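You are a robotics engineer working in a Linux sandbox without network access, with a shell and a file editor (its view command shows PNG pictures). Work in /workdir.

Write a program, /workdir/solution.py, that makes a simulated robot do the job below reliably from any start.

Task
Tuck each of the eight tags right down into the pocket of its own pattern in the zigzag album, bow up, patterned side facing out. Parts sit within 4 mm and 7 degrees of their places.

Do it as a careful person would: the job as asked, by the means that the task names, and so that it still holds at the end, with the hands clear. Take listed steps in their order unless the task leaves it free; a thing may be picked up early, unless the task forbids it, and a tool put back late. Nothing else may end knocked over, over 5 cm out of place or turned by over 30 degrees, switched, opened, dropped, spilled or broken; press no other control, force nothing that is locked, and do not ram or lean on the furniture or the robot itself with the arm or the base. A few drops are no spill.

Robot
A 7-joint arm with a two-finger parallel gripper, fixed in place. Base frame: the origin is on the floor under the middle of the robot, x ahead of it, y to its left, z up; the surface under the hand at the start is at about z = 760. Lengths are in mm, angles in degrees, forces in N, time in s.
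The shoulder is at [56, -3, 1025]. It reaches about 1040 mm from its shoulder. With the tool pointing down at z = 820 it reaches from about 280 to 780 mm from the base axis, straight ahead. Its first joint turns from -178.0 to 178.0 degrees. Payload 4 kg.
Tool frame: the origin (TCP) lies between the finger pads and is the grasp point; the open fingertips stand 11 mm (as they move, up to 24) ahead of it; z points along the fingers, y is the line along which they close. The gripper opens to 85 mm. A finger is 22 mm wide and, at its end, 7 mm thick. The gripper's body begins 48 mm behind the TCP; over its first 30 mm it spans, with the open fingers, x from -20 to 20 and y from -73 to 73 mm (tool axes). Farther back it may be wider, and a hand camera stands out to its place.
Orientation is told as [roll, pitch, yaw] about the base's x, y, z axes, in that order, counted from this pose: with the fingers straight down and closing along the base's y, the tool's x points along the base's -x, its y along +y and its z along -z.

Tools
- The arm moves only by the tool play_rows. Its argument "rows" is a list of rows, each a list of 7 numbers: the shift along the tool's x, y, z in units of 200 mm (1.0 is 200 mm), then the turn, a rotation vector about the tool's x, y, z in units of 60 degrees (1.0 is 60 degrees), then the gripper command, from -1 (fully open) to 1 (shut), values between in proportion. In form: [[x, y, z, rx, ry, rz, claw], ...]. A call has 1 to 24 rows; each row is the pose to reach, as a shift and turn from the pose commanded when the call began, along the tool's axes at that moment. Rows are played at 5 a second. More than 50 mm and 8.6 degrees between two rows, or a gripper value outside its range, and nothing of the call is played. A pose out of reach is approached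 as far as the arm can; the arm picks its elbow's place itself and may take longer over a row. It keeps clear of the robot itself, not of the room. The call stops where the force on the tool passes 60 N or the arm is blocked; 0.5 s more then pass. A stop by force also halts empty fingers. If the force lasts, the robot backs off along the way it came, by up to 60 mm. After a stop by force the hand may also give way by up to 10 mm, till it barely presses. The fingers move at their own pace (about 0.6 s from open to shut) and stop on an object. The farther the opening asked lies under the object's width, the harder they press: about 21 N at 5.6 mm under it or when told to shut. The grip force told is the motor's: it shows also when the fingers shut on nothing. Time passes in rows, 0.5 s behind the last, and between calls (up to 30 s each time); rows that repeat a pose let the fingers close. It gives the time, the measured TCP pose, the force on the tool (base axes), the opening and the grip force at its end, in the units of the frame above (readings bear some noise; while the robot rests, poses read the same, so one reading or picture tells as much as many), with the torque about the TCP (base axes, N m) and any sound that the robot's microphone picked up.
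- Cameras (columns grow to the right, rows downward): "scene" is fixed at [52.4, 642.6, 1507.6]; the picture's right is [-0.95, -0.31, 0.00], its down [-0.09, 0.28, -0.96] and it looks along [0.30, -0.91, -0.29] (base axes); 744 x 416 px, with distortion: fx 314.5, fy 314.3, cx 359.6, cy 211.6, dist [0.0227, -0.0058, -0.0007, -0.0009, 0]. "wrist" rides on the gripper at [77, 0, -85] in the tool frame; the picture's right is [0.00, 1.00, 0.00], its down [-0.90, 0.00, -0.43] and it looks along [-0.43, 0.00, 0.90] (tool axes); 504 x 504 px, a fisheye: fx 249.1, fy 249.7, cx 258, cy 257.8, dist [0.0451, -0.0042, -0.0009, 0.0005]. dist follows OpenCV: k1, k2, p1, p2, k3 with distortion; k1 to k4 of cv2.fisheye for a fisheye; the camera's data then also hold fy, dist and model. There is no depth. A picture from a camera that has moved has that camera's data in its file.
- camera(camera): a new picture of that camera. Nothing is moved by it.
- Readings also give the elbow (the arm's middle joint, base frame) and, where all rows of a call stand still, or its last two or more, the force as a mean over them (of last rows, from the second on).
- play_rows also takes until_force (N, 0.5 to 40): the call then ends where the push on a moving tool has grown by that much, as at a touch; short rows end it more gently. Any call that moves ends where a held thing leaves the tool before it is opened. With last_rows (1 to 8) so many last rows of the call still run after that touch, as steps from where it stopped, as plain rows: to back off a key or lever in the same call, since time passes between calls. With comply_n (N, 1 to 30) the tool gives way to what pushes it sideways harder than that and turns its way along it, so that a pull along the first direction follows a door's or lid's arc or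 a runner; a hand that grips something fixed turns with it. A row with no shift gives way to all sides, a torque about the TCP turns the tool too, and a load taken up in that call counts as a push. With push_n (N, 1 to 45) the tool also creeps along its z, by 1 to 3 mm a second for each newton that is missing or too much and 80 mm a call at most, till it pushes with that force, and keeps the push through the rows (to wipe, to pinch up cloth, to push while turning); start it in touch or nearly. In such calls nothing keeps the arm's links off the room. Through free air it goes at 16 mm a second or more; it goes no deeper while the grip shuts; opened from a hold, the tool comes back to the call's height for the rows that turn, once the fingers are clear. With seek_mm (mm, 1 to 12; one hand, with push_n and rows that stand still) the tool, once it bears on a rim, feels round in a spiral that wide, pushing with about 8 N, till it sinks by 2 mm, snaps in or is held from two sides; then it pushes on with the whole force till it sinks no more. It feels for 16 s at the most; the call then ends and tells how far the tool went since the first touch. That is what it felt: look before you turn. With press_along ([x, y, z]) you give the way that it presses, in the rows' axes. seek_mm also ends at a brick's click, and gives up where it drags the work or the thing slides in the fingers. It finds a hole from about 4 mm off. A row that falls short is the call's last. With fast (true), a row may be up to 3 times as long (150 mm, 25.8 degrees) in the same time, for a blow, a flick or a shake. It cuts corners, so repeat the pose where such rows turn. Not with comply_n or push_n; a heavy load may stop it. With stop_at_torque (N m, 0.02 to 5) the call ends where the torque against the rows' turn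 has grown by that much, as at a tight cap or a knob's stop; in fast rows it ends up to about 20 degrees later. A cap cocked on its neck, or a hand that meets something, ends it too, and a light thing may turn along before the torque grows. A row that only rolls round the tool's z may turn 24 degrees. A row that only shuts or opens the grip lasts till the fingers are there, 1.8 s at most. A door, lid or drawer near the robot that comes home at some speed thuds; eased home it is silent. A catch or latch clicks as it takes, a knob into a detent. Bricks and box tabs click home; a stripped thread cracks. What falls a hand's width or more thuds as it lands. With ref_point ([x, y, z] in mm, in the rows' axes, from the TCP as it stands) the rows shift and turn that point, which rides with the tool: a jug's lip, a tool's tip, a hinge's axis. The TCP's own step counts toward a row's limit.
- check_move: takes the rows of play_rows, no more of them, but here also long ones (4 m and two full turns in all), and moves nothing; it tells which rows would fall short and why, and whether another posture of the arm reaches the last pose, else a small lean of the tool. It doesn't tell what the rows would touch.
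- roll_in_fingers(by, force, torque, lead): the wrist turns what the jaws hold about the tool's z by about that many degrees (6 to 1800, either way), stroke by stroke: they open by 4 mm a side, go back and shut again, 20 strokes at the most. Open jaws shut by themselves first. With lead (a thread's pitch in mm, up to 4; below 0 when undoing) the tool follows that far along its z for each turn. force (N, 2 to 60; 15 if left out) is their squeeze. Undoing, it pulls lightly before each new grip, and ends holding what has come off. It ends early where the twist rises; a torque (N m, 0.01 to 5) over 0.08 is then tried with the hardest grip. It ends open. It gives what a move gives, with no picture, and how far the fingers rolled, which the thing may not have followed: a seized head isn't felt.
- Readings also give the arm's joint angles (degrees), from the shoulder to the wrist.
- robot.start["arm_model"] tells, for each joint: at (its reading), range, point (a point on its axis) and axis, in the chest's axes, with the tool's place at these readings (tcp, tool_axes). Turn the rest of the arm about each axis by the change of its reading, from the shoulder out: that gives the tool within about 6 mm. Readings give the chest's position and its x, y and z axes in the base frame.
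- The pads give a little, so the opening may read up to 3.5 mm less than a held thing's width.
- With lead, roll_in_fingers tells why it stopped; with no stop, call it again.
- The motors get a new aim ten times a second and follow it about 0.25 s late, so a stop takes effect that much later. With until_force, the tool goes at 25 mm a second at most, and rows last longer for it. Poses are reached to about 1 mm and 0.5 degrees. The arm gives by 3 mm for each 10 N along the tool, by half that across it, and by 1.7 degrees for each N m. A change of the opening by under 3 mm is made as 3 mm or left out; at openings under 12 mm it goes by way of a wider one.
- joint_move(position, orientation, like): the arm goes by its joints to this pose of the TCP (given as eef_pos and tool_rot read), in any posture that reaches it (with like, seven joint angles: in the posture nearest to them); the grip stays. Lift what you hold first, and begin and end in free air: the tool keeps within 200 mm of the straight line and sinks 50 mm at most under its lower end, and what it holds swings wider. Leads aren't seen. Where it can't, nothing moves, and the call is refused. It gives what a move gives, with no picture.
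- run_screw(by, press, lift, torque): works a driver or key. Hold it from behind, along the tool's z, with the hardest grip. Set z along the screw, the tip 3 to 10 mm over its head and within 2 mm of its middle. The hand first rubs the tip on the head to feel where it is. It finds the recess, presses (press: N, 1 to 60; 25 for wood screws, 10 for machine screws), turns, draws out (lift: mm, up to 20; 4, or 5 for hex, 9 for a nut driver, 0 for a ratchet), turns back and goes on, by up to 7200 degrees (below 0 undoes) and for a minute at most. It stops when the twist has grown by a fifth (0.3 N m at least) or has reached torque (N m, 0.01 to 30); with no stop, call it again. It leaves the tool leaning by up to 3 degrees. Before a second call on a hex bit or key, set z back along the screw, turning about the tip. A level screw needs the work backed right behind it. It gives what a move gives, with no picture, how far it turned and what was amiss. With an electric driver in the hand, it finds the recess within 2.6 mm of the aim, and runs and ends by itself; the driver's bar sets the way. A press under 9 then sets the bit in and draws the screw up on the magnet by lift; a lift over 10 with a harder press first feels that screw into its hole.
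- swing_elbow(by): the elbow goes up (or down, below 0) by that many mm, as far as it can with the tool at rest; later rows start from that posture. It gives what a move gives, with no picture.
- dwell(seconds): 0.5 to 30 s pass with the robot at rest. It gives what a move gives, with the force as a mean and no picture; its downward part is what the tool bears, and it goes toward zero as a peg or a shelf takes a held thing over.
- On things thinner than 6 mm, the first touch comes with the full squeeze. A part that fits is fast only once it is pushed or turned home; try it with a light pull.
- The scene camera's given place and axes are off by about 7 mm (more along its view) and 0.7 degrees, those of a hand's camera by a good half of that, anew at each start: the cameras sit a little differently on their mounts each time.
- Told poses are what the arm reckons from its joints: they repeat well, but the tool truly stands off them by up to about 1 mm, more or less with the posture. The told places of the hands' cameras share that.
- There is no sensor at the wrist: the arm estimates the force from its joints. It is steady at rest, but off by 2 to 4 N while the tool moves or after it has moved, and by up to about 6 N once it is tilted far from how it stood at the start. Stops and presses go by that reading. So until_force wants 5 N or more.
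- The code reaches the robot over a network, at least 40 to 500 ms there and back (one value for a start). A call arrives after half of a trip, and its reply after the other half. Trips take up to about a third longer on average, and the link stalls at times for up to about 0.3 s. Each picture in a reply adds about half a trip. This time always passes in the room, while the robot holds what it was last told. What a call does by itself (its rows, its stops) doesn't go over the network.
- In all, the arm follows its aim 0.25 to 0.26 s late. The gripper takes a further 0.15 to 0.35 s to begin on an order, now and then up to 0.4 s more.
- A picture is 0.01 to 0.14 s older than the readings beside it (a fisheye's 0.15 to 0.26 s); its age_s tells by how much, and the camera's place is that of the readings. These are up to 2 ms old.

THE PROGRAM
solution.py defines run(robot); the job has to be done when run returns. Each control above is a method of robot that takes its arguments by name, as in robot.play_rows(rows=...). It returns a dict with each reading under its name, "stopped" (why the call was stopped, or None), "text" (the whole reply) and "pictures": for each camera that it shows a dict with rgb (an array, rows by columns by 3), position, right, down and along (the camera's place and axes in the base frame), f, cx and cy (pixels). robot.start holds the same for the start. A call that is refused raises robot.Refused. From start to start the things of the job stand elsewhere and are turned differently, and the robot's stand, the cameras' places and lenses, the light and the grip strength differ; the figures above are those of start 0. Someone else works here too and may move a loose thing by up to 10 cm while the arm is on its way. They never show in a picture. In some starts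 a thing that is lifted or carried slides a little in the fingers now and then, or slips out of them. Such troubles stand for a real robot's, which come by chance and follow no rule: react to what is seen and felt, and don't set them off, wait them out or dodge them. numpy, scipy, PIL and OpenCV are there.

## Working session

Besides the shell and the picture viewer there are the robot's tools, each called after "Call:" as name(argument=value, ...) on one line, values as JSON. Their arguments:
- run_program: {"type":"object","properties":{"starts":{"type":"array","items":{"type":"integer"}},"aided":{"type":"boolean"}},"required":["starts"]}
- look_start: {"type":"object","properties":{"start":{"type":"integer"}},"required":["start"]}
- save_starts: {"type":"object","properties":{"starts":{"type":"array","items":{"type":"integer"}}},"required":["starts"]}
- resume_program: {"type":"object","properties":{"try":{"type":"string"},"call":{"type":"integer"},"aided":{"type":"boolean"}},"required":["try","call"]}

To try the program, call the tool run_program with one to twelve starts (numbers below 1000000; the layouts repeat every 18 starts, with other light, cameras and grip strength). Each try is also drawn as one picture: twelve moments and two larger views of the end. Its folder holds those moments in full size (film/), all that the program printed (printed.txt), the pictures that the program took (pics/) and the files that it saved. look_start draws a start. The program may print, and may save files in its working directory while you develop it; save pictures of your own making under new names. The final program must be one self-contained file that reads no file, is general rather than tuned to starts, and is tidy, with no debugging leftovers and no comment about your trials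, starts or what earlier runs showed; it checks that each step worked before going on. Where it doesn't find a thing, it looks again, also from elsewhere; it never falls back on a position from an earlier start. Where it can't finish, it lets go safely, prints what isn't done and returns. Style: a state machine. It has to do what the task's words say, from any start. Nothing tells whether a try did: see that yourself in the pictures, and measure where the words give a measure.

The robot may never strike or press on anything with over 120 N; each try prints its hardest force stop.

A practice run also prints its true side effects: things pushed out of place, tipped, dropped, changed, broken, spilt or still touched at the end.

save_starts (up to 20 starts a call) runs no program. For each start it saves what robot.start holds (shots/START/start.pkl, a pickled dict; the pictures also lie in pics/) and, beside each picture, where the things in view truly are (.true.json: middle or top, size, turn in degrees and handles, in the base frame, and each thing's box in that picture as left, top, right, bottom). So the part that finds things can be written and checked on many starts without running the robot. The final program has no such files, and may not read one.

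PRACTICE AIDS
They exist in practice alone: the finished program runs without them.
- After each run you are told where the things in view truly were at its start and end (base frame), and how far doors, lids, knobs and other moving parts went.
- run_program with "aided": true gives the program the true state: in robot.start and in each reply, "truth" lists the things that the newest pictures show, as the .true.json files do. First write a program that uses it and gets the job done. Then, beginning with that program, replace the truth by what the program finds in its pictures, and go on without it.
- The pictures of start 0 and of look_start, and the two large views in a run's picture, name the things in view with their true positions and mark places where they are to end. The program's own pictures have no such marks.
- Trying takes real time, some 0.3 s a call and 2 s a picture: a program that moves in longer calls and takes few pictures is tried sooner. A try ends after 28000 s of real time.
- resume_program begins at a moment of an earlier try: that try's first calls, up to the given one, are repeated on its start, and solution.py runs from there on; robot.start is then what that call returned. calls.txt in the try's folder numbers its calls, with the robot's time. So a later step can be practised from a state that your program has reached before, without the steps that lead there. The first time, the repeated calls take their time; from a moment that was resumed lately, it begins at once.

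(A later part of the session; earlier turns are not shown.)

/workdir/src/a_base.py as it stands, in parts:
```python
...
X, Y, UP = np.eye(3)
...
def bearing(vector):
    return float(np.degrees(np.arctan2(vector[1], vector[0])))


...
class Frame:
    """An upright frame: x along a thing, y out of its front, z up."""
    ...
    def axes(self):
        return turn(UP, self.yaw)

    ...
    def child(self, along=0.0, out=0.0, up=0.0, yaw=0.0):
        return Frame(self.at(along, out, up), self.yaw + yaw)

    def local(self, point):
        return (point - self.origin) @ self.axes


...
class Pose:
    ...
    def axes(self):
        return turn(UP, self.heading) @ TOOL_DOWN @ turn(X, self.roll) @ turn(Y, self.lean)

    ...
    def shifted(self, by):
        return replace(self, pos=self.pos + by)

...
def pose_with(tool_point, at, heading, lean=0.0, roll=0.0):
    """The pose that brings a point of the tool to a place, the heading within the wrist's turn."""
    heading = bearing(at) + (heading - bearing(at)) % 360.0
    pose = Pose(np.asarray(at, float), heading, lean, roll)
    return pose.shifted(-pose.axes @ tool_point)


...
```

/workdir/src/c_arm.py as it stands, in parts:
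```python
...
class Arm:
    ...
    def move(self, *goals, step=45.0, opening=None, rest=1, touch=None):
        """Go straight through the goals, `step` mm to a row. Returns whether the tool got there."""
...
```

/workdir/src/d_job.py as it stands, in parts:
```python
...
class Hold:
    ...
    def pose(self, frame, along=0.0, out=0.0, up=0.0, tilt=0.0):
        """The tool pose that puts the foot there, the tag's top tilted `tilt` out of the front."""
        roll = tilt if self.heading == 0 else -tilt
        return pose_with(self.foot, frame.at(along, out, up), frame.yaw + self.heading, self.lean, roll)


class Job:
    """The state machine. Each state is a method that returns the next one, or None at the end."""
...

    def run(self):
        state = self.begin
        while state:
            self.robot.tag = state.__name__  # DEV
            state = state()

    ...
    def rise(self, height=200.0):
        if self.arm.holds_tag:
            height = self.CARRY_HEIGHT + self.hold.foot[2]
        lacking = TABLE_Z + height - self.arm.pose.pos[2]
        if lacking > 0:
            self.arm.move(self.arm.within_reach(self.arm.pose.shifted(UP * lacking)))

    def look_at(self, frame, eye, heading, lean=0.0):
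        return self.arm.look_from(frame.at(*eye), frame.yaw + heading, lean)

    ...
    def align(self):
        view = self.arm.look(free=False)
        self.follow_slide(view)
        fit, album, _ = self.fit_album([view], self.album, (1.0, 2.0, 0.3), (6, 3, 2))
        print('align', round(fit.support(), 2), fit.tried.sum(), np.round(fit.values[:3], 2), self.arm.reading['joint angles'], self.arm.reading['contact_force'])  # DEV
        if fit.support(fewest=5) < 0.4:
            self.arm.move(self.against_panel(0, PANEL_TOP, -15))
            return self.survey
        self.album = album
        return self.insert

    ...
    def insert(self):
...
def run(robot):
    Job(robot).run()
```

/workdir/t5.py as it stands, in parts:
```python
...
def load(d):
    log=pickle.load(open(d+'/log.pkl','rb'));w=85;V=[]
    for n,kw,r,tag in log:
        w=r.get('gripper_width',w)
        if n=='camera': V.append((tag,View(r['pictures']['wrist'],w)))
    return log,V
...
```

Call:
run_program(starts=[12,13,14,15,16,17], aided=true)

```text
start 12: the program ran to its end; ended at 312 s after 211 calls; force stops 0; side effects: none; picture: runs/012_start12/film.png
truly, at the start (base frame, mm): teal pocket tag middle [556.0, 43.0, 822.0], turned -128.0 degrees; pink pocket tag middle [488.0, -36.0, 822.0], turned -128.0 degrees; yellow pocket tag middle [616.0, 127.0, 822.0], turned -128.0 degrees; black pocket tag middle [423.0, -118.0, 822.0], turned 52.0 degrees; purple pocket tag middle [588.0, 83.0, 822.0], turned -128.0 degrees; green pocket tag middle [391.0, -158.0, 822.0], turned -128.0 degrees; red pocket tag middle [459.0, -80.0, 822.0], turned -128.0 degrees; blue pocket tag middle [524.0, 2.0, 822.0], turned 52.0 degrees; slotted batten middle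 [506.0, -17.0, 773.0], turned -128.0 degrees; pocket album middle [633.0, -138.0, 812.0], turned -135.0 degrees
truly, at the end (base frame, mm): teal pocket tag middle [672.0, 13.0, 772.0], turned -135.0 degrees; pink pocket tag middle [727.0, -40.0, 844.0], turned -153.0 degrees; yellow pocket tag middle [687.0, -79.0, 844.0], turned -117.0 degrees; black pocket tag middle [662.0, -129.0, 844.0], turned -118.0 degrees; purple pocket tag middle [629.0, -35.0, 773.0], turned -138.0 degrees; green pocket tag middle [488.0, -192.0, 761.0], turned 135.0 degrees; red pocket tag middle [536.0, -229.0, 844.0], turned -118.0 degrees; blue pocket tag middle [516.0, -169.0, 762.0], turned -45.0 degrees; slotted batten middle [506.0, -17.0, 773.0], turned -128.0 degrees; pocket album middle [636.0, -140.0, 812.0], turned -135.0 degrees; metal table lamp middle [732.0, -400.0, 1081.0], turned -135.0 degrees; album cover middle [496.0, -497.0, 822.0], turned to 139.3 degrees (shut 0.0, open 194.0)
truly, parts that move: lamp shade turns from 0 (shut) to 360 (open) degrees: 0 at the start, 0 to 0 on the way, 0 at the end; lamp button slides from 0 (shut) to 4 (open) mm: -0 at the start, -0 to -0 on the way, -0 at the end; album cover turns from 0 (shut) to 194 (open) degrees: 139.3 at the start, 139.3 to 139.3 on the way, 139.3 at the end; pink page turns from 0 (shut) to 186 (open) degrees: 10.6 at the start, 10.6 to 10.6 on the way, 10.6 at the end

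start 13: the program ran to its end; ended at 310 s after 202 calls; force stops 0; side effects: none; picture: runs/012_start13/film.png
truly, at the start (base frame, mm): teal pocket tag middle [547.0, -4.0, 822.0], turned -133.0 degrees; pink pocket tag middle [472.0, -77.0, 822.0], turned -133.0 degrees; yellow pocket tag middle [614.0, 75.0, 822.0], turned -133.0 degrees; black pocket tag middle [401.0, -153.0, 822.0], turned 47.0 degrees; purple pocket tag middle [582.0, 34.0, 822.0], turned -133.0 degrees; green pocket tag middle [365.0, -191.0, 822.0], turned -133.0 degrees; red pocket tag middle [440.0, -118.0, 822.0], turned -133.0 degrees; blue pocket tag middle [511.0, -42.0, 822.0], turned 47.0 degrees; pocket album middle [633.0, -208.0, 812.0], turned -135.0 degrees; metal table lamp middle [732.0, -470.0, 1081.0], turned -135.0 degrees; slotted batten middle [491.0, -60.0, 773.0], turned -133.0 degrees; album cover middle [496.0, -568.0, 822.0], turned to 139.3 degrees (shut 0.0, open 194.0); lamp shade middle [732.0, -470.0, 1289.0], turned to 0.0 degrees (shut 0.0, open 360.0)
truly, at the end (base frame, mm): teal pocket tag middle [775.0, -86.0, 844.0], turned -153.0 degrees; pink pocket tag middle [577.0, -117.0, 761.0], turned -138.0 degrees; yellow pocket tag middle [686.0, -150.0, 844.0], turned -117.0 degrees; black pocket tag middle [661.0, -198.0, 844.0], turned -117.0 degrees; purple pocket tag middle [621.0, -229.0, 835.0], turned -153.0 degrees; green pocket tag middle [500.0, -259.0, 776.0], turned -166.0 degrees; red pocket tag middle [499.0, -207.0, 771.0], turned -130.0 degrees; blue pocket tag middle [511.0, -348.0, 844.0], turned -117.0 degrees; pocket album middle [635.0, -210.0, 812.0], turned -135.0 degrees; slotted batten middle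 [491.0, -59.0, 773.0], turned -133.0 degrees; metal table lamp middle [732.0, -470.0, 1081.0], turned -135.0 degrees; album cover middle [496.0, -568.0, 822.0], turned to 139.3 degrees (shut 0.0, open 194.0)
truly, parts that move: album cover turns from 0 (shut) to 194 (open) degrees: 139.3 at the start, 139.3 to 139.3 on the way, 139.3 at the end; lamp shade turns from 0 (shut) to 360 (open) degrees: 0 at the start, 0 to 0 on the way, 0 at the end; lamp button slides from 0 (shut) to 4 (open) mm: -0 at the start, -0 to -0 on the way, -0 at the end; pink page turns from 0 (shut) to 186 (open) degrees: 10.6 at the start, 10.6 to 10.6 on the way, 10.6 at the end

start 14: the program ran to its end; ended at 281 s after 202 calls; force stops 0; side effects: none; picture: runs/012_start14/film.png
truly, at the start (base frame, mm): teal pocket tag middle [535.0, 67.0, 822.0], turned -132.0 degrees; pink pocket tag middle [462.0, -8.0, 822.0], turned -132.0 degrees; yellow pocket tag middle [600.0, 148.0, 822.0], turned -132.0 degrees; black pocket tag middle [393.0, -86.0, 822.0], turned 48.0 degrees; purple pocket tag middle [569.0, 106.0, 822.0], turned -132.0 degrees; green pocket tag middle [359.0, -124.0, 822.0], turned -132.0 degrees; red pocket tag middle [431.0, -50.0, 822.0], turned -132.0 degrees; blue pocket tag middle [500.0, 28.0, 822.0], turned 48.0 degrees; metal table lamp middle [696.0, -364.0, 1081.0], turned -135.0 degrees; album cover middle [460.0, -462.0, 822.0], turned to 139.3 degrees (shut 0.0, open 194.0); pocket album middle [598.0, -102.0, 812.0], turned -135.0 degrees; lamp button middle [650.0, -376.0, 789.0], slid to -0.0 (shut 0.0, open 4.0); lamp shade middle [696.0, -364.0, 1289.0], turned to 0.0 degrees (shut 0.0, open 360.0); slotted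 batten middle [481.0, 10.0, 773.0], turned -132.0 degrees; dotted tag middle [419.0, -605.0, 840.0], turned -135.0 degrees; scrapbook album middle [412.0, -641.0, 822.0], turned -135.0 degrees
truly, at the end (base frame, mm): teal pocket tag middle [738.0, 20.0, 844.0], turned -153.0 degrees; pink pocket tag middle [689.0, -4.0, 844.0], turned -153.0 degrees; yellow pocket tag middle [648.0, 53.0, 773.0], turned -134.0 degrees; black pocket tag middle [626.0, -90.0, 844.0], turned -117.0 degrees; purple pocket tag middle [585.0, -125.0, 835.0], turned -153.0 degrees; green pocket tag middle [508.0, -83.0, 773.0], turned -153.0 degrees; red pocket tag middle [499.0, -194.0, 844.0], turned -117.0 degrees; blue pocket tag middle [530.0, -40.0, 784.0], turned 35.0 degrees; slotted batten middle [482.0, 10.0, 773.0], turned -132.0 degrees; pocket album middle [599.0, -104.0, 812.0], turned -135.0 degrees; metal table lamp middle [696.0, -364.0, 1081.0], turned -135.0 degrees; album cover middle [460.0, -462.0, 822.0], turned to 139.3 degrees (shut 0.0, open 194.0)
truly, parts that move: album cover turns from 0 (shut) to 194 (open) degrees: 139.3 at the start, 139.3 to 139.3 on the way, 139.3 at the end; lamp button slides from 0 (shut) to 4 (open) mm: -0 at the start, -0 to -0 on the way, -0 at the end; lamp shade turns from 0 (shut) to 360 (open) degrees: 0 at the start, 0 to 0 on the way, 0 at the end

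start 15: the program ran to its end; ended at 346 s after 239 calls; force stops 0; side effects: none; picture: runs/012_start15/film.png
truly, at the start (base frame, mm): teal pocket tag middle [620.0, -93.0, 822.0], turned -129.0 degrees; pink pocket tag middle [551.0, -171.0, 822.0], turned -129.0 degrees; yellow pocket tag middle [681.0, -9.0, 822.0], turned -129.0 degrees; black pocket tag middle [486.0, -252.0, 822.0], turned 51.0 degrees; purple pocket tag middle [653.0, -52.0, 822.0], turned -129.0 degrees; green pocket tag middle [453.0, -292.0, 822.0], turned -129.0 degrees; red pocket tag middle [522.0, -214.0, 822.0], turned -129.0 degrees; blue pocket tag middle [588.0, -133.0, 822.0], turned 51.0 degrees; slotted batten middle [569.0, -152.0, 773.0], turned -129.0 degrees; pocket album middle [668.0, -244.0, 812.0], turned -135.0 degrees; album cover middle [531.0, -604.0, 822.0], turned to 139.3 degrees (shut 0.0, open 194.0)
truly, at the end (base frame, mm): teal pocket tag middle [809.0, -122.0, 844.0], turned -153.0 degrees; pink pocket tag middle [761.0, -145.0, 844.0], turned -153.0 degrees; yellow pocket tag middle [721.0, -184.0, 844.0], turned -117.0 degrees; black pocket tag middle [565.0, -289.0, 810.0], turned -114.0 degrees; purple pocket tag middle [672.0, -159.0, 776.0], turned -149.0 degrees; green pocket tag middle [609.0, -296.0, 844.0], turned -153.0 degrees; red pocket tag middle [554.0, -343.0, 833.0], turned -117.0 degrees; blue pocket tag middle [545.0, -279.0, 777.0], turned -25.0 degrees; slotted batten middle [570.0, -153.0, 773.0], turned -129.0 degrees; pocket album middle [670.0, -245.0, 812.0], turned -135.0 degrees; metal table lamp middle [767.0, -506.0, 1081.0], turned -135.0 degrees; album cover middle [531.0, -604.0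, 822.0], turned to 139.3 degrees (shut 0.0, open 194.0)
truly, parts that move: album cover turns from 0 (shut) to 194 (open) degrees: 139.3 at the start, 139.3 to 139.3 on the way, 139.3 at the end; lamp shade turns from 0 (shut) to 360 (open) degrees: 0 at the start, 0 to 0 on the way, 0 at the end; lamp button slides from 0 (shut) to 4 (open) mm: -0 at the start, -0 to -0 on the way, -0 at the end; pink page turns from 0 (shut) to 186 (open) degrees: 10.6 at the start, 10.6 to 10.6 on the way, 10.6 at the end; gold dotted page turns from 0 (shut) to 178 (open) degrees: 3.2 at the start, 3.2 to 3.2 on the way, 3.2 at the end; teal page turns from 0 (shut) to 182 (open) degrees: 6.8 at the start, 6.8 to 6.8 on the way, 6.8 at the end

start 16: the program ran to its end; ended at 376 s after 221 calls; force stops 0; side effects: none; picture: runs/012_start16/film.png
truly, at the start (base frame, mm): teal pocket tag middle [525.0, -33.0, 822.0], turned -139.0 degrees; pink pocket tag middle [444.0, -98.0, 822.0], turned -139.0 degrees; yellow pocket tag middle [600.0, 39.0, 822.0], turned -139.0 degrees; black pocket tag middle [366.0, -167.0, 822.0], turned 41.0 degrees; purple pocket tag middle [565.0, 1.0, 822.0], turned -139.0 degrees; green pocket tag middle [327.0, -201.0, 822.0], turned -139.0 degrees; red pocket tag middle [408.0, -136.0, 822.0], turned -139.0 degrees; blue pocket tag middle [486.0, -68.0, 822.0], turned 41.0 degrees; album cover middle [460.0, -533.0, 822.0], turned to 139.3 degrees (shut 0.0, open 194.0); dotted tag middle [419.0, -676.0, 840.0], turned -135.0 degrees; slotted batten middle [465.0, -83.0, 773.0], turned -139.0 degrees; metal table lamp middle [696.0, -435.0, 1081.0], turned -135.0 degrees; pink page middle [399.0, -698.0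, 820.0], turned to 10.6 degrees (shut 0.0, open 186.0); scrapbook album middle [412.0, -712.0, 822.0], turned -135.0 degrees; teal page middle [402.0, -710.0, 823.0], turned to 6.8 degrees (shut 0.0, open 182.0); pocket album middle [598.0, -173.0, 812.0], turned -135.0 degrees
truly, at the end (base frame, mm): teal pocket tag middle [742.0, -54.0, 844.0], turned -154.0 degrees; pink pocket tag middle [695.0, -78.0, 844.0], turned -154.0 degrees; yellow pocket tag middle [642.0, -132.0, 836.0], turned -118.0 degrees; black pocket tag middle [566.0, -130.0, 776.0], turned -119.0 degrees; purple pocket tag middle [595.0, -105.0, 778.0], turned -146.0 degrees; green pocket tag middle [417.0, -246.0, 773.0], turned -139.0 degrees; red pocket tag middle [514.0, -185.0, 777.0], turned -54.0 degrees; blue pocket tag middle [475.0, -313.0, 844.0], turned -118.0 degrees; slotted batten middle [465.0, -83.0, 773.0], turned -139.0 degrees; pocket album middle [603.0, -176.0, 812.0], turned -136.0 degrees; metal table lamp middle [696.0, -435.0, 1081.0], turned -135.0 degrees; album cover middle [460.0, -533.0, 822.0], turned to 139.3 degrees (shut 0.0, open 194.0)
truly, parts that move: album cover turns from 0 (shut) to 194 (open) degrees: 139.3 at the start, 139.3 to 139.3 on the way, 139.3 at the end; pink page turns from 0 (shut) to 186 (open) degrees: 10.6 at the start, 10.6 to 10.6 on the way, 10.6 at the end; teal page turns from 0 (shut) to 182 (open) degrees: 6.8 at the start, 6.8 to 6.8 on the way, 6.8 at the end; lamp shade turns from 0 (shut) to 360 (open) degrees: 0 at the start, 0 to 0 on the way, 0 at the end; lamp button slides from 0 (shut) to 4 (open) mm: -0 at the start, -0 to -0 on the way, -0 at the end

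start 17: the program ran to its end; ended at 305 s after 211 calls; force stops 0; side effects: none; picture: runs/012_start17/film.png
truly, at the start (base frame, mm): teal pocket tag middle [611.0, -52.0, 822.0], turned -133.0 degrees; pink pocket tag middle [536.0, -124.0, 822.0], turned -133.0 degrees; yellow pocket tag middle [679.0, 27.0, 822.0], turned -133.0 degrees; black pocket tag middle [464.0, -200.0, 822.0], turned 47.0 degrees; purple pocket tag middle [647.0, -15.0, 822.0], turned -133.0 degrees; green pocket tag middle [428.0, -237.0, 822.0], turned -133.0 degrees; red pocket tag middle [504.0, -166.0, 822.0], turned -133.0 degrees; blue pocket tag middle [575.0, -90.0, 822.0], turned 47.0 degrees; slotted batten middle [556.0, -107.0, 773.0], turned -133.0 degrees
truly, at the end (base frame, mm): teal pocket tag middle [808.0, -50.0, 844.0], turned -153.0 degrees; pink pocket tag middle [760.0, -74.0, 844.0], turned -153.0 degrees; yellow pocket tag middle [700.0, -128.0, 833.0], turned -117.0 degrees; black pocket tag middle [667.0, -86.0, 761.0], turned -45.0 degrees; purple pocket tag middle [658.0, -201.0, 844.0], turned -153.0 degrees; green pocket tag middle [609.0, -224.0, 844.0], turned -153.0 degrees; red pocket tag middle [548.0, -244.0, 809.0], turned -117.0 degrees; blue pocket tag middle [531.0, -198.0, 770.0], turned -44.0 degrees; slotted batten middle [556.0, -108.0, 773.0], turned -133.0 degrees; pocket album middle [669.0, -174.0, 812.0], turned -135.0 degrees; metal table lamp middle [767.0, -435.0, 1081.0], turned -135.0 degrees; album cover middle [531.0, -533.0, 822.0], turned to 139.3 degrees (shut 0.0, open 194.0); lamp button middle [721.0, -447.0, 789.0], slid to -0.0 (shut 0.0, open 4.0)
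truly, parts that move: lamp shade turns from 0 (shut) to 360 (open) degrees: 0 at the start, 0 to 0 on the way, 0 at the end; lamp button slides from 0 (shut) to 4 (open) mm: -0 at the start, -0 to -0 on the way, -0 at the end; album cover turns from 0 (shut) to 194 (open) degrees: 139.3 at the start, 139.3 to 139.3 on the way, 139.3 at the end; pink page turns from 0 (shut) to 186 (open) degrees: 10.6 at the start, 10.6 to 10.6 on the way, 10.6 at the end; teal page turns from 0 (shut) to 182 (open) degrees: 6.8 at the start, 6.8 to 6.8 on the way, 6.8 at the end
```

```bash
cd /workdir && cat > t20.py <<'E'
from t5 import *
import glob
def last_truth(log):
    T={}
    for n,kw,r,s in log:
        for t in r.get('truth',[]): T[t['name']]=t
    return T
if __name__=='__main__':
  for d in sys.argv[1:]:
    log=pickle.load(open(d+'/log.pkl','rb'));T=last_truth(log)
    a=T['pocket album'];A=Frame(np.array([*a['centre'][:2],760.]),a['yaw']+180).child(0,-3.5)
    b=T['slotted batten'];print(d,'batten',A.local(np.array(b['centre'])).round(),b['yaw']+180-A.yaw)
    for k,t in T.items():
        if 'pocket tag' in k and not(t['centre'][2]==844): print('   ',k[:6],A.local(np.array(t['centre'])).round(),'yaw',(t['yaw']-A.yaw)%360,'tilt',t['tilt'],np.array(t['foot_top_z'])-760)
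E
python3 t20.py runs/012_* runs/011_start102; python3 - <<'E'
import sys; sys.path.insert(0,'/workdir')
from t5 import *
ims=[]
for s in (12,13,14,15,16,17):
    log,V=load(f'/workdir/runs/012_start{s}')
    W=[v for t,v in V if t=='find_dropped']
    ims.append(np.hstack([(np.clip(W[k].rgb/255*1.3,0,1)**.8*255).astype(np.uint8)[:330] for k in (0,2,4)]))
Image.fromarray(np.vstack(ims[:3])).save('/workdir/v/a.png');Image.fromarray(np.vstack(ims[3:])).save('/workdir/v/b.png')
E
```

```text
runs/012_start12 batten [ -5. 182.  13.] 7.0
    teal p [134.  86.  12.] yaw 180.0 tilt 78 [ 0. 24.]
    purple [69. 83. 13.] yaw 177.0 tilt 78 [ 0. 26.]
    green  [-141.   71.    1.] yaw 90.0 tilt 90 [0. 1.]
    blue p [-105.   68.    2.] yaw 270.0 tilt 90 [1. 3.]
runs/012_start13 batten [  5. 212.  13.] 2.0
    pink p [ 25. 110.   1.] yaw 177.0 tilt 90 [0. 1.]
    purple [-23.  -0.  75.] yaw 162.0 tilt 16 [ 20. 129.]
    green  [-130.   64.   16.] yaw 149.0 tilt 77 [ 0. 32.]
    red po [-94. 102.  11.] yaw 185.0 tilt 80 [ 0. 22.]
runs/012_start14 batten [ -2. 167.  13.] 3.0
    yellow [146.  80.  13.] yaw 181.0 tilt 78 [ 0. 26.]
    purple [-25.  -1.  75.] yaw 162.0 tilt 12 [ 20. 131.]
    green  [-49.  83.  13.] yaw 162.0 tilt 102 [-1. 26.]
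    blue p [-4. 98. 24.] yaw 350.0 tilt 93 [20. 28.]
runs/012_start15 batten [ -6. 139.  13.] 6.0
    black  [-105.   47.   50.] yaw 201.0 tilt 30 [ 0. 99.]
    purple [62. 63. 16.] yaw 166.0 tilt 75 [ 0. 32.]
    red po [-151.   16.   73.] yaw 198.0 tilt 21 [ 20. 126.]
    blue p [-112.   68.   17.] yaw 290.0 tilt 90 [ 0. 35.]
runs/012_start16 batten [-35. 166.  13.] -3.0
    yellow [59.  8. 76.] yaw 198.0 tilt 0 [ 20. 133.]
    black  [ 5. 62. 16.] yaw 197.0 tilt 105 [-1. 34.]
    purple [44. 60. 18.] yaw 170.0 tilt 73 [ 0. 35.]
    green  [-182.   82.   13.] yaw 177.0 tilt 78 [ 0. 26.]
    red po [-70.  59.  17.] yaw 262.0 tilt 84 [ 0. 33.]
runs/012_start17 batten [-33. 130.  13.] 2.0
    yellow [54. 14. 73.] yaw 198.0 tilt 22 [ 20. 126.]
    black  [61. 67.  1.] yaw 270.0 tilt 90 [0. 1.]
    red po [-135.   40.   49.] yaw 198.0 tilt 31 [ 0. 97.]
    blue p [-115.   84.   10.] yaw 271.0 tilt 90 [ 0. 20.]
runs/011_start102 batten [ -4. 182.  13.] 7.0
    red po [-128.   45.   47.] yaw 196.0 tilt 34 [ 0. 94.]
```

View /workdir/v/a.png

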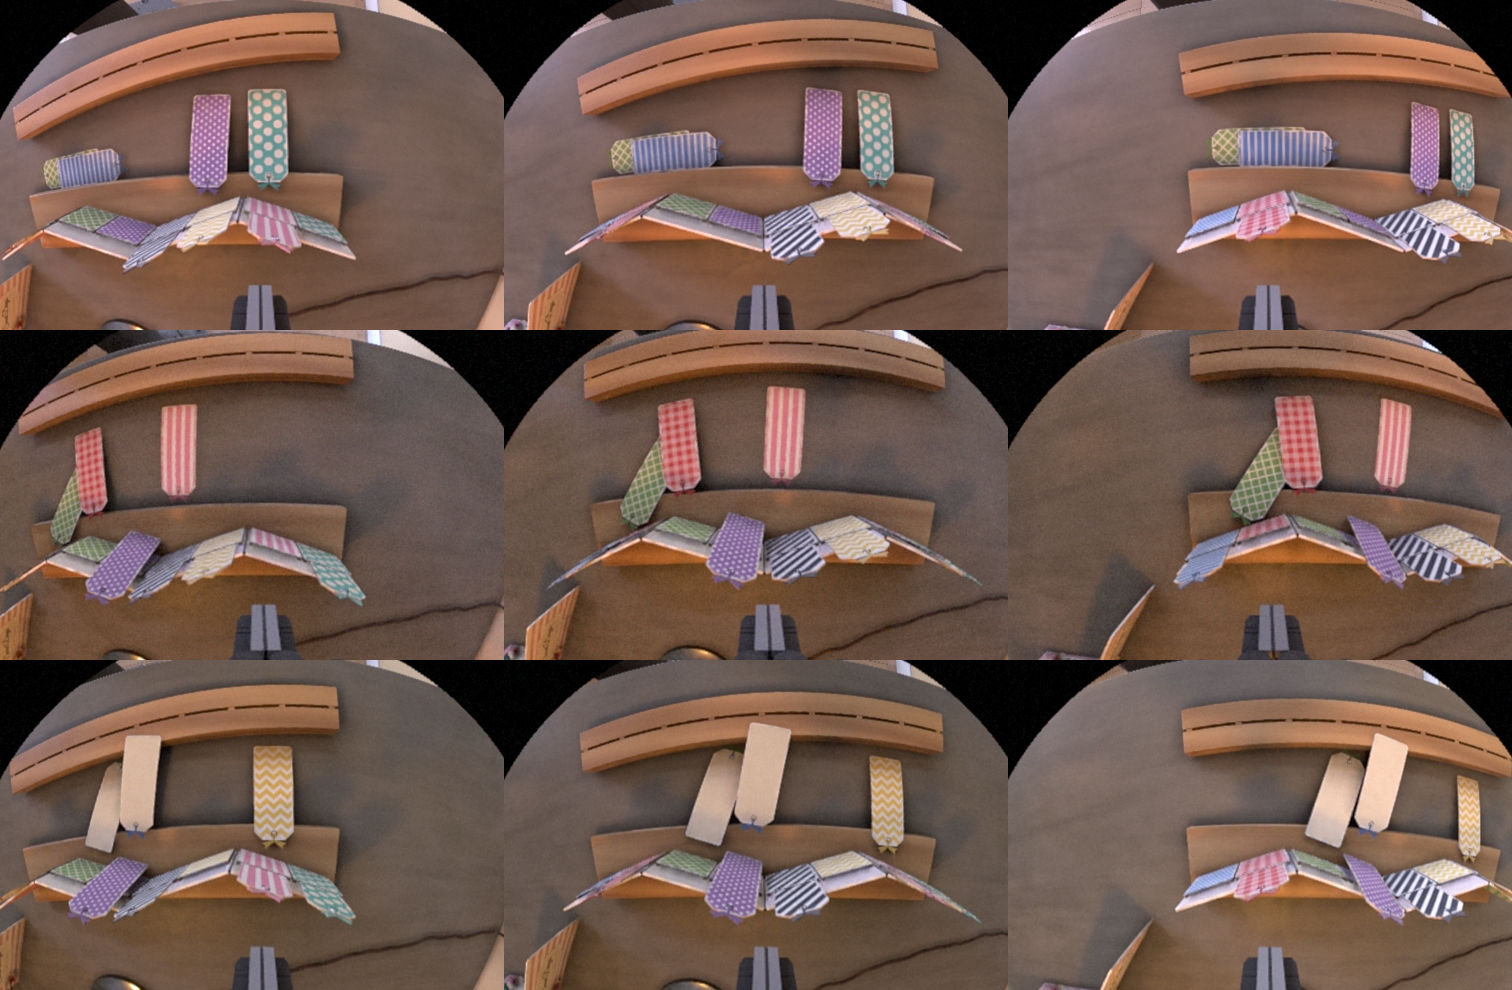

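View /workdir/v/b.png

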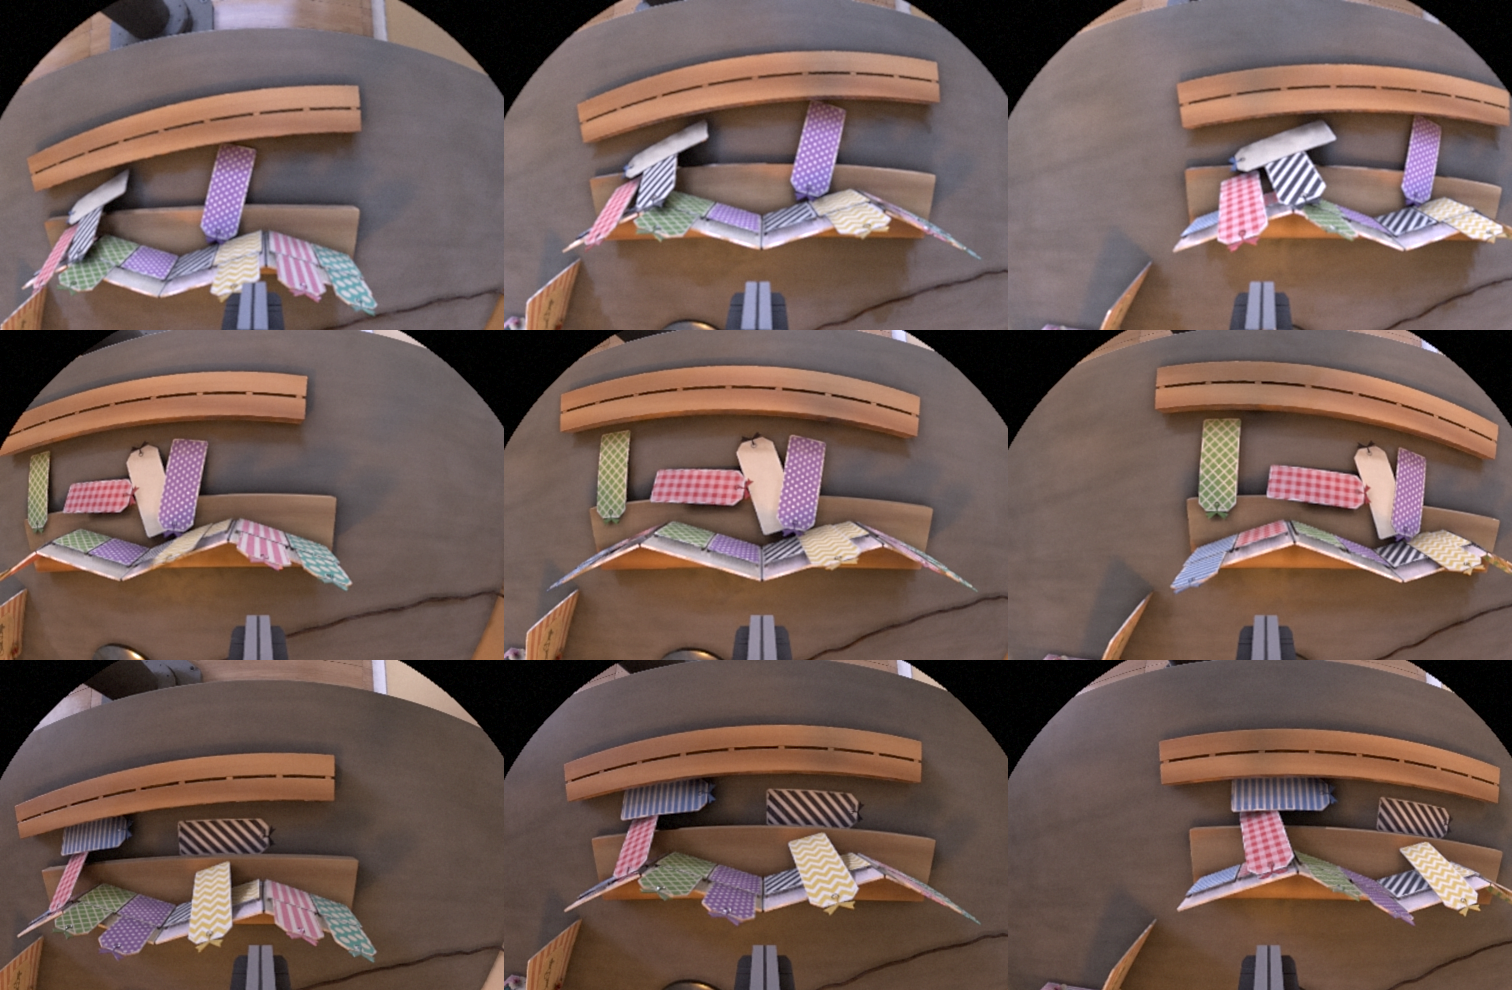

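```bash
cd /workdir && cat > src/z_dev.py <<'E'

# DEV
import pickle as _pickle, os as _os, contextlib as _cl
DROPS = @DROPS@
RESUME = '@RESUME@'
class _Unp(_pickle.Unpickler):
    def find_class(self, module, name):
        return globals()[name] if module == 'solution' or (name in globals() and name in ('Frame','Pose','View','Swatch','Tag','Hold','Arm','Job','Stray','Edges')) else super().find_class(module, name)
def _plain(o):
    if type(o).__name__ in ('Frame','Pose','View','Swatch','Tag','Hold','Arm','Job','Stray','Scene'):
        return ('@obj', type(o).__name__, {k: _plain(v) for k, v in o.__dict__.items() if k not in ('robot', 'distant_views')})
    if type(o) in (list, set): return type(o)(_plain(v) for v in o)
    return o
def _live(o):
    if isinstance(o, tuple) and len(o) == 3 and isinstance(o[0], str) and o[0] == '@obj':
        x = object.__new__(globals()[o[1]]); x.__dict__.update({k: _live(v) for k, v in o[2].items()}); return x
    if type(o) is list: return [_live(v) for v in o]
    return o
class _Logged:
    def __init__(self, robot):
        self._r = robot; self.start = robot.start; self.Refused = robot.Refused
        self.log = [('start', {}, robot.start, '')]; self.tag = ''; self.carries = 0; self.states = []; self.calls = 0
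        seed = robot.start['pictures']['wrist']['rgb'].sum() if 'wrist' in robot.start.get('pictures', {}) else 0
        self.rng = np.random.default_rng(int(seed) % 100000)
        self.when = set(self.rng.choice(8, DROPS, replace=False))
    def enter(self, job, name):
        self.tag = name
        if name not in ('locate', 'grip', 'lift', 'carry', 'align', 'insert', 'seat', 'release', 'choose', 'begin', 'survey', 'calibrate'):
            self.states.append((self.calls, name, _plain(job)))
            print('==', name, 'after call', self.calls)
    def __getattr__(self, name):
        f = getattr(self._r, name)
        def call(**kw):
            if name == 'play_rows' and self.tag == 'carry':
                self.carries += 1
                if self.carries - 1 in self.when:
                    rows = kw['rows']; k = int(self.rng.integers(0, max(len(rows) - 3, 1)))
                    kw = dict(kw, rows=[r[:6] + [0.7 if k <= i else 1.0] for i, r in enumerate(rows[:k + 5])])
                    print('FORCED DROP', k, len(rows))
            self.calls += 1
            r = f(**kw); self.log.append((name, kw, r, self.tag)); return r
        return call
_run = run
def run(robot):
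    r = _Logged(robot)
    np.set_printoptions(precision=2, suppress=True, linewidth=200, legacy='1.25')
    try:
        with open('dev.txt', 'w') as f, _cl.redirect_stdout(f):
            if RESUME:
                path, call = RESUME.split(':')
                calls, name, plain = [s for s in _pickle.load(open('/workdir/runs/' + path + '/states.pkl', 'rb')) if s[0] == int(call)][0]
                job = _live(plain); fresh = object.__new__(Job)
                job.robot = job.arm.robot = r; job.distant_views = []; r.when = set(); r.calls = calls
                for k, v in _DEFAULTS().items(): job.__dict__.setdefault(k, v)
                if 'experiment' in globals(): experiment(job)
                else: job.run(getattr(job, name))
            else:
                _run(r)
    finally:
        _pickle.dump(r.log, open('log.pkl', 'wb')); _pickle.dump(r.states, open('states.pkl', 'wb'))
def _DEFAULTS():
    import unittest.mock as m
    with m.patch.dict(globals(), Arm=lambda r: None):
        return Job(None).__dict__
E
cat > mk.sh <<'E'
#!/bin/bash
# mk.sh N [RUN:CALL [experiment.py]]: dev build with N forced drops; "final" strips the dev lines
cd /workdir
if [ "$1" = final ]; then cat src/a_*.py src/b_vision.py src/b[2-9]_*.py src/c*_*.py src/d*_*.py | grep -v '# DEV$' > solution.py
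else cat src/a_*.py src/b_vision.py src/b[2-9]_*.py src/c*_*.py src/d*_*.py src/z_dev.py $3 | sed "s/@DROPS@/${1:-0}/; s/@RESUME@/$2/" > solution.py; fi
python3 -c "import solution"
E
python3 - <<'E'
f='/workdir/src/d_job.py';s=open(f).read()
s=s.replace('''    def run(self):
        state = self.begin
        while state:
            self.robot.tag = state.__name__  # DEV
''','''    def run(self, state):
        while state:
            self.robot.enter(self, state.__name__)  # DEV
''').replace("    Job(robot).run()","    job = Job(robot)\n    job.run(job.begin)")
open(f,'w').write(s)
E
./mk.sh 0
cat > replay.py <<'E'
import sys,pickle,io,contextlib,solution as S
d=sys.argv[1];log=pickle.load(open(d+'/log.pkl','rb'))
class R:
    start=log[0][2];Refused=Exception;i=0;states=[]
    def enter(s,job,name):
        if name=='find_dropped': s.states.append((s.i,name,S._plain(job)))
    def __getattr__(s,n):
        def c(**kw):
            s.i+=1; assert log[s.i][0]==n,(s.i,n,log[s.i][0]); return log[s.i][2]
        return c
r=R()
with contextlib.redirect_stdout(io.StringIO()): S._run(r)
pickle.dump(r.states,open(d+'/states.pkl','wb'));print(d,[(a,b) for a,b,c in r.states])
E
for d in runs/012_* runs/011_start102; do OMP_NUM_THREADS=1 python3 replay.py $d 2>&1 | tail -1 & done; wait; tail -16 runs/012_start13/calls.txt; nproc
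```

```text
AssertionError: (43, 'play_rows', 'camera')
runs/012_start13 [(188, 'find_dropped')]
runs/012_start14 [(188, 'find_dropped')]
runs/012_start17 [(197, 'find_dropped')]
runs/012_start16 [(207, 'find_dropped')]
runs/012_start12 [(197, 'find_dropped')]
runs/012_start15 [(225, 'find_dropped')]
187 294.8 s play_rows
188 294.9 s camera
189 296.3 s play_rows
190 299.3 s play_rows
191 299.5 s camera
192 301.2 s play_rows
193 301.3 s camera
194 303.1 s play_rows
195 303.2 s camera
196 304.8 s play_rows
197 305.0 s camera
198 306.9 s play_rows
199 307.0 s camera
200 308.5 s play_rows
201 308.7 s camera
202 309.8 s play_rows
2
```

```bash
cd /workdir && mkdir -p ex && cat > ex/e1.py <<'E'

def experiment(job):
    arm=job.arm;A=job.album
    def tr(name='pink'):
        t=[t for t in arm.reading.get('truth',[]) if t['name'].startswith(name+' pocket')]
        if not t: return print('no truth')
        t=t[0];print('  truth',A.local(np.array(t['centre'])).round(1),(t['yaw']-A.yaw)%360,t['tilt'],'tool',A.local(arm.position).round(1),round(arm.pose.heading-A.yaw,1),arm.reading['contact_force'],(arm.reading['stopped'] or '')[:30])
    job.rise(); job.look_at(A,(25,110,280),-90,0)
    for opening,force in ((80,6),(80,12),(50,6),(0,6)):
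        t=[t for t in job.robot.camera(camera='wrist')['truth'] if t['name'].startswith('pink pocket')][0]
        c=np.array(t['centre']);yaw=t['yaw']
        print('opening',opening,force)
        p=pose_with(UP*24,c+UP*25,yaw if 90<(yaw-bearing(c))%360<270 else yaw+180)
        arm.move(p.shifted(UP*60),p,opening=float(opening),rest=3);tr()
        arm.move(p.shifted(UP*-45),step=3,touch=force);tr()
        p=arm.pose
        q=replace(p,heading=p.heading+40);arm.move(q,step=12);tr()
        q=q.shifted(A.axes[:,0]*50);arm.move(q,step=10);tr()
        q=q.shifted(A.axes[:,0]*-50);arm.move(q,step=10);tr()
        arm.move(p,step=12);tr()
        arm.move(p.shifted(UP*150));tr()
    job.robot.camera(camera='scene')
E
./mk.sh 0 012_start13:188 ex/e1.py
```

```text
(no output)
```

Call:
resume_program(try="012_start13", call=188, aided=true)

```text
start 13: the program ran to its end; ended at 365 s after 36 calls; force stops 0; side effects: none; picture: runs/013_start13/film.png
truly, at the start (base frame, mm): teal pocket tag middle [547.0, -4.0, 822.0], turned -133.0 degrees; pink pocket tag middle [472.0, -77.0, 822.0], turned -133.0 degrees; yellow pocket tag middle [614.0, 75.0, 822.0], turned -133.0 degrees; black pocket tag middle [401.0, -153.0, 822.0], turned 47.0 degrees; purple pocket tag middle [582.0, 34.0, 822.0], turned -133.0 degrees; green pocket tag middle [365.0, -191.0, 822.0], turned -133.0 degrees; red pocket tag middle [440.0, -118.0, 822.0], turned -133.0 degrees; blue pocket tag middle [511.0, -42.0, 822.0], turned 47.0 degrees; pocket album middle [633.0, -208.0, 812.0], turned -135.0 degrees; metal table lamp middle [732.0, -470.0, 1081.0], turned -135.0 degrees; slotted batten middle [491.0, -60.0, 773.0], turned -133.0 degrees;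 album cover middle [496.0, -568.0, 822.0], turned to 139.3 degrees (shut 0.0, open 194.0); lamp shade middle [732.0, -470.0, 1289.0], turned to 0.0 degrees (shut 0.0, open 360.0)
truly, at the end (base frame, mm): teal pocket tag middle [775.0, -86.0, 844.0], turned -153.0 degrees; pink pocket tag middle [565.0, -131.0, 761.0], turned -145.0 degrees; yellow pocket tag middle [686.0, -150.0, 844.0], turned -117.0 degrees; black pocket tag middle [661.0, -198.0, 844.0], turned -117.0 degrees; purple pocket tag middle [621.0, -229.0, 835.0], turned -153.0 degrees; green pocket tag middle [500.0, -259.0, 776.0], turned -166.0 degrees; red pocket tag middle [499.0, -207.0, 771.0], turned -130.0 degrees; blue pocket tag middle [510.0, -348.0, 844.0], turned -117.0 degrees; pocket album middle [635.0, -210.0, 812.0], turned -135.0 degrees; slotted batten middle [491.0, -59.0, 773.0], turned -133.0 degrees; metal table lamp middle [732.0, -470.0, 1081.0], turned -135.0 degrees; lamp button middle [686.0, -482.0, 789.0], slid to -0.0 (shut 0.0, open 4.0); metal table lamp cord middle [950.0, -109.0, 769.0]
truly, parts that move: album cover turns from 0 (shut) to 194 (open) degrees: 139.3 at the start, 139.3 to 139.3 on the way, 139.3 at the end; lamp shade turns from 0 (shut) to 360 (open) degrees: 0 at the start, 0 to 0 on the way, 0 at the end; pink page turns from 0 (shut) to 186 (open) degrees: 10.6 at the start, 10.6 to 10.6 on the way, 10.6 at the end; teal page turns from 0 (shut) to 182 (open) degrees: 6.8 at the start, 6.8 to 6.8 on the way, 6.8 at the end; lamp button slides from 0 (shut) to 4 (open) mm: -0 at the start, -0 to -0 on the way, -0 at the end
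```

```bash
cd /workdir && cat runs/013_start13/dev.txt
```

```text
opening 80 6
  truth [ 23.6 111.2   0.8] 177.55321015978816 90 tool [ 23.8 111.4  49.3] 177.6 [-0.1, 0.4, -1.6] 
  truth [ 24.4 110.5   0.8] 177.55321015978816 90 tool [ 24.3 110.3  14.1] 177.6 [-0.3, 0.6, -0.4] stopped in row 15: the force o
  truth [ 20.1 110.5   0.8] 181.55321015978816 90 tool [ 23.6 110.7  14.2] 217.6 [0.2, -0.3, -0.8] 
  truth [ 30.  112.    0.8] 181.55321015978816 90 tool [ 73.8 111.8  14.2] 217.6 [0.9, 0.7, 0.1] 
  truth [ 17.3 111.9   0.8] 182.55321015978816 90 tool [ 23.8 110.9  14.2] 217.6 [0.4, 0.7, -0.3] 
  truth [ 18.  112.6   0.8] 178.55321015978816 90 tool [ 23.9 111.6  14.3] 177.6 [1.1, 0.9, -1.8] 
  truth [ 18.  112.6   0.8] 178.55321015978816 90 tool [ 24.  111.2 163.1] 177.6 [1.4, 0.2, -2.3] 
opening 80 12
  truth [ 18.  112.6   0.8] 178.55321015978816 90 tool [ 18.4 112.7  48.5] 178.6 [0.9, 1.3, -0.6] 
  truth [ 18.  112.6   0.8] 178.55321015978816 90 tool [ 18.2 111.2  15.4] 178.6 [0.2, 1.7, 4.3] stopped in row 16: the force o
  truth [ 13.8 108.3   0.8] 193.55321015978816 90 tool [ 18.9 111.8  13.6] 218.6 [0.9, 0.7, 2.2] 
  truth [ 42.  111.4   0.8] 192.55321015978816 90 tool [ 69.2 112.4  13.5] 218.6 [-0.1, 0.0, 1.8] 
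  truth [ 13.1 109.    0.8] 191.55321015978816 90 tool [ 18.5 112.1  13.8] 218.6 [1.9, 1.9, 2.3] 
  truth [ 11.6 110.4   0.8] 171.55321015978816 90 tool [ 17.9 111.6  13.9] 178.6 [0.6, 0.6, 1.4] 
  truth [ 11.6 110.4   0.8] 171.55321015978816 90 tool [ 17.4 111.4 163.1] 178.6 [1.1, 0.1, -1.9] 
opening 50 6
  truth [ 11.6 110.4   0.8] 171.55321015978816 90 tool [ 11.8 110.   47.4] 171.6 [1.7, 0.0, -2.6] 
  truth [ 11.6 110.4   0.8] 171.55321015978816 90 tool [ 11.8 109.6  22.1] 171.6 [0.9, 1.9, -0.3] stopped in row 10: the force o
  truth [ 11.6 110.4   0.8] 171.55321015978816 90 tool [ 11.9 109.4  22.2] 211.6 [1.5, 0.9, -1.9] 
  truth [ 12.3 109.7   0.8] 171.55321015978816 90 tool [ 62.3 110.5  22.2] 211.6 [0.7, 0.7, -1.6] 
  truth [  8.8 110.4   0.8] 171.55321015978816 90 tool [ 11.8 109.9  22.3] 211.6 [1.4, 1.1, -3.2] 
  truth [  8.8 110.4   0.8] 170.55321015978816 90 tool [ 12.  110.2  22.3] 171.6 [1.8, 0.6, -1.9] 
  truth [  8.8 110.4   0.8] 170.55321015978816 90 tool [ 11.2 110.  172.5] 171.6 [1.8, 1.2, -0.9] 
opening 0 6
  truth [  8.8 110.4   0.8] 170.55321015978816 90 tool [  8.5 110.4  49.3] 170.6 [2.0, 0.4, -0.8] 
  truth [  8.8 110.4   0.8] 170.55321015978816 90 tool [  9.1 109.6  25. ] 170.6 [1.6, 0.7, -0.2] stopped in row 11: the force o
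  truth [  8.8 110.4   0.8] 170.55321015978816 90 tool [  8.6 109.7  25.1] 210.6 [1.0, 0.6, -1.1] 
  truth [  8.8 110.4   0.8] 170.55321015978816 90 tool [ 59.3 110.5  24.9] 210.6 [2.1, 0.3, -2.2] 
  truth [  5.3 109.6   0.8] 170.55321015978816 90 tool [  9.1 110.1  25.5] 210.6 [1.7, 1.1, -1.3] 
  truth [  5.3 109.6   0.8] 170.55321015978816 90 tool [  9.5 109.9  25.6] 170.6 [0.8, 1.4, -2.4] 
  truth [  5.3 109.6   0.8] 170.55321015978816 90 tool [  8.9 110.1 175.1] 170.6 [1.8, 0.2, -2.1] 
```

```bash
cd /workdir && sed -i 's/for opening,force in .*/for opening,force in ((80,2.5),(65,2.5),(40,2.5),(0,2.5),(65,1.2)):/; s/step=3,touch=force);tr()/step=3,touch=6);arm.move(arm.pose.shifted(UP*(arm.position[2]-arm.pose.pos[2]-force)),step=3);tr()/' ex/e1.py && ./mk.sh 0 012_start13:188 ex/e1.py
```

```text
(no output)
```

Call:
resume_program(try="012_start13", call=188, aided=true)

```text
start 13: the program ran to its end; ended at 385 s after 49 calls; force stops 0; side effects: none; picture: runs/014_start13/film.png
truly, at the start (base frame, mm): teal pocket tag middle [547.0, -4.0, 822.0], turned -133.0 degrees; pink pocket tag middle [472.0, -77.0, 822.0], turned -133.0 degrees; yellow pocket tag middle [614.0, 75.0, 822.0], turned -133.0 degrees; black pocket tag middle [401.0, -153.0, 822.0], turned 47.0 degrees; purple pocket tag middle [582.0, 34.0, 822.0], turned -133.0 degrees; green pocket tag middle [365.0, -191.0, 822.0], turned -133.0 degrees; red pocket tag middle [440.0, -118.0, 822.0], turned -133.0 degrees; blue pocket tag middle [511.0, -42.0, 822.0], turned 47.0 degrees; pocket album middle [633.0, -208.0, 812.0], turned -135.0 degrees; metal table lamp middle [732.0, -470.0, 1081.0], turned -135.0 degrees; slotted batten middle [491.0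, -60.0, 773.0], turned -133.0 degrees; album cover middle [496.0, -568.0, 822.0], turned to 139.3 degrees (shut 0.0, open 194.0); lamp shade middle [732.0, -470.0, 1289.0], turned to 0.0 degrees (shut 0.0, open 360.0)
truly, at the end (base frame, mm): teal pocket tag middle [775.0, -86.0, 844.0], turned -153.0 degrees; pink pocket tag middle [561.0, -137.0, 761.0], turned -162.0 degrees; yellow pocket tag middle [686.0, -150.0, 844.0], turned -117.0 degrees; black pocket tag middle [661.0, -198.0, 844.0], turned -117.0 degrees; purple pocket tag middle [621.0, -229.0, 835.0], turned -153.0 degrees; green pocket tag middle [500.0, -259.0, 776.0], turned -166.0 degrees; red pocket tag middle [499.0, -207.0, 771.0], turned -130.0 degrees; blue pocket tag middle [510.0, -348.0, 844.0], turned -117.0 degrees; pocket album middle [635.0, -210.0, 812.0], turned -135.0 degrees; slotted batten middle [491.0, -59.0, 773.0], turned -133.0 degrees; metal table lamp middle [732.0, -470.0, 1081.0], turned -135.0 degrees; lamp button middle [686.0, -482.0, 789.0], slid to -0.0 (shut 0.0, open 4.0); metal table lamp cord middle [950.0, -109.0, 769.0]
truly, parts that move: album cover turns from 0 (shut) to 194 (open) degrees: 139.3 at the start, 139.3 to 139.3 on the way, 139.3 at the end; lamp shade turns from 0 (shut) to 360 (open) degrees: 0 at the start, 0 to 0 on the way, 0 at the end; lamp button slides from 0 (shut) to 4 (open) mm: -0 at the start, -0 to -0 on the way, -0 at the end; pink page turns from 0 (shut) to 186 (open) degrees: 10.6 at the start, 10.6 to 10.6 on the way, 10.6 at the end; teal page turns from 0 (shut) to 182 (open) degrees: 6.8 at the start, 6.8 to 6.8 on the way, 6.8 at the end
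```

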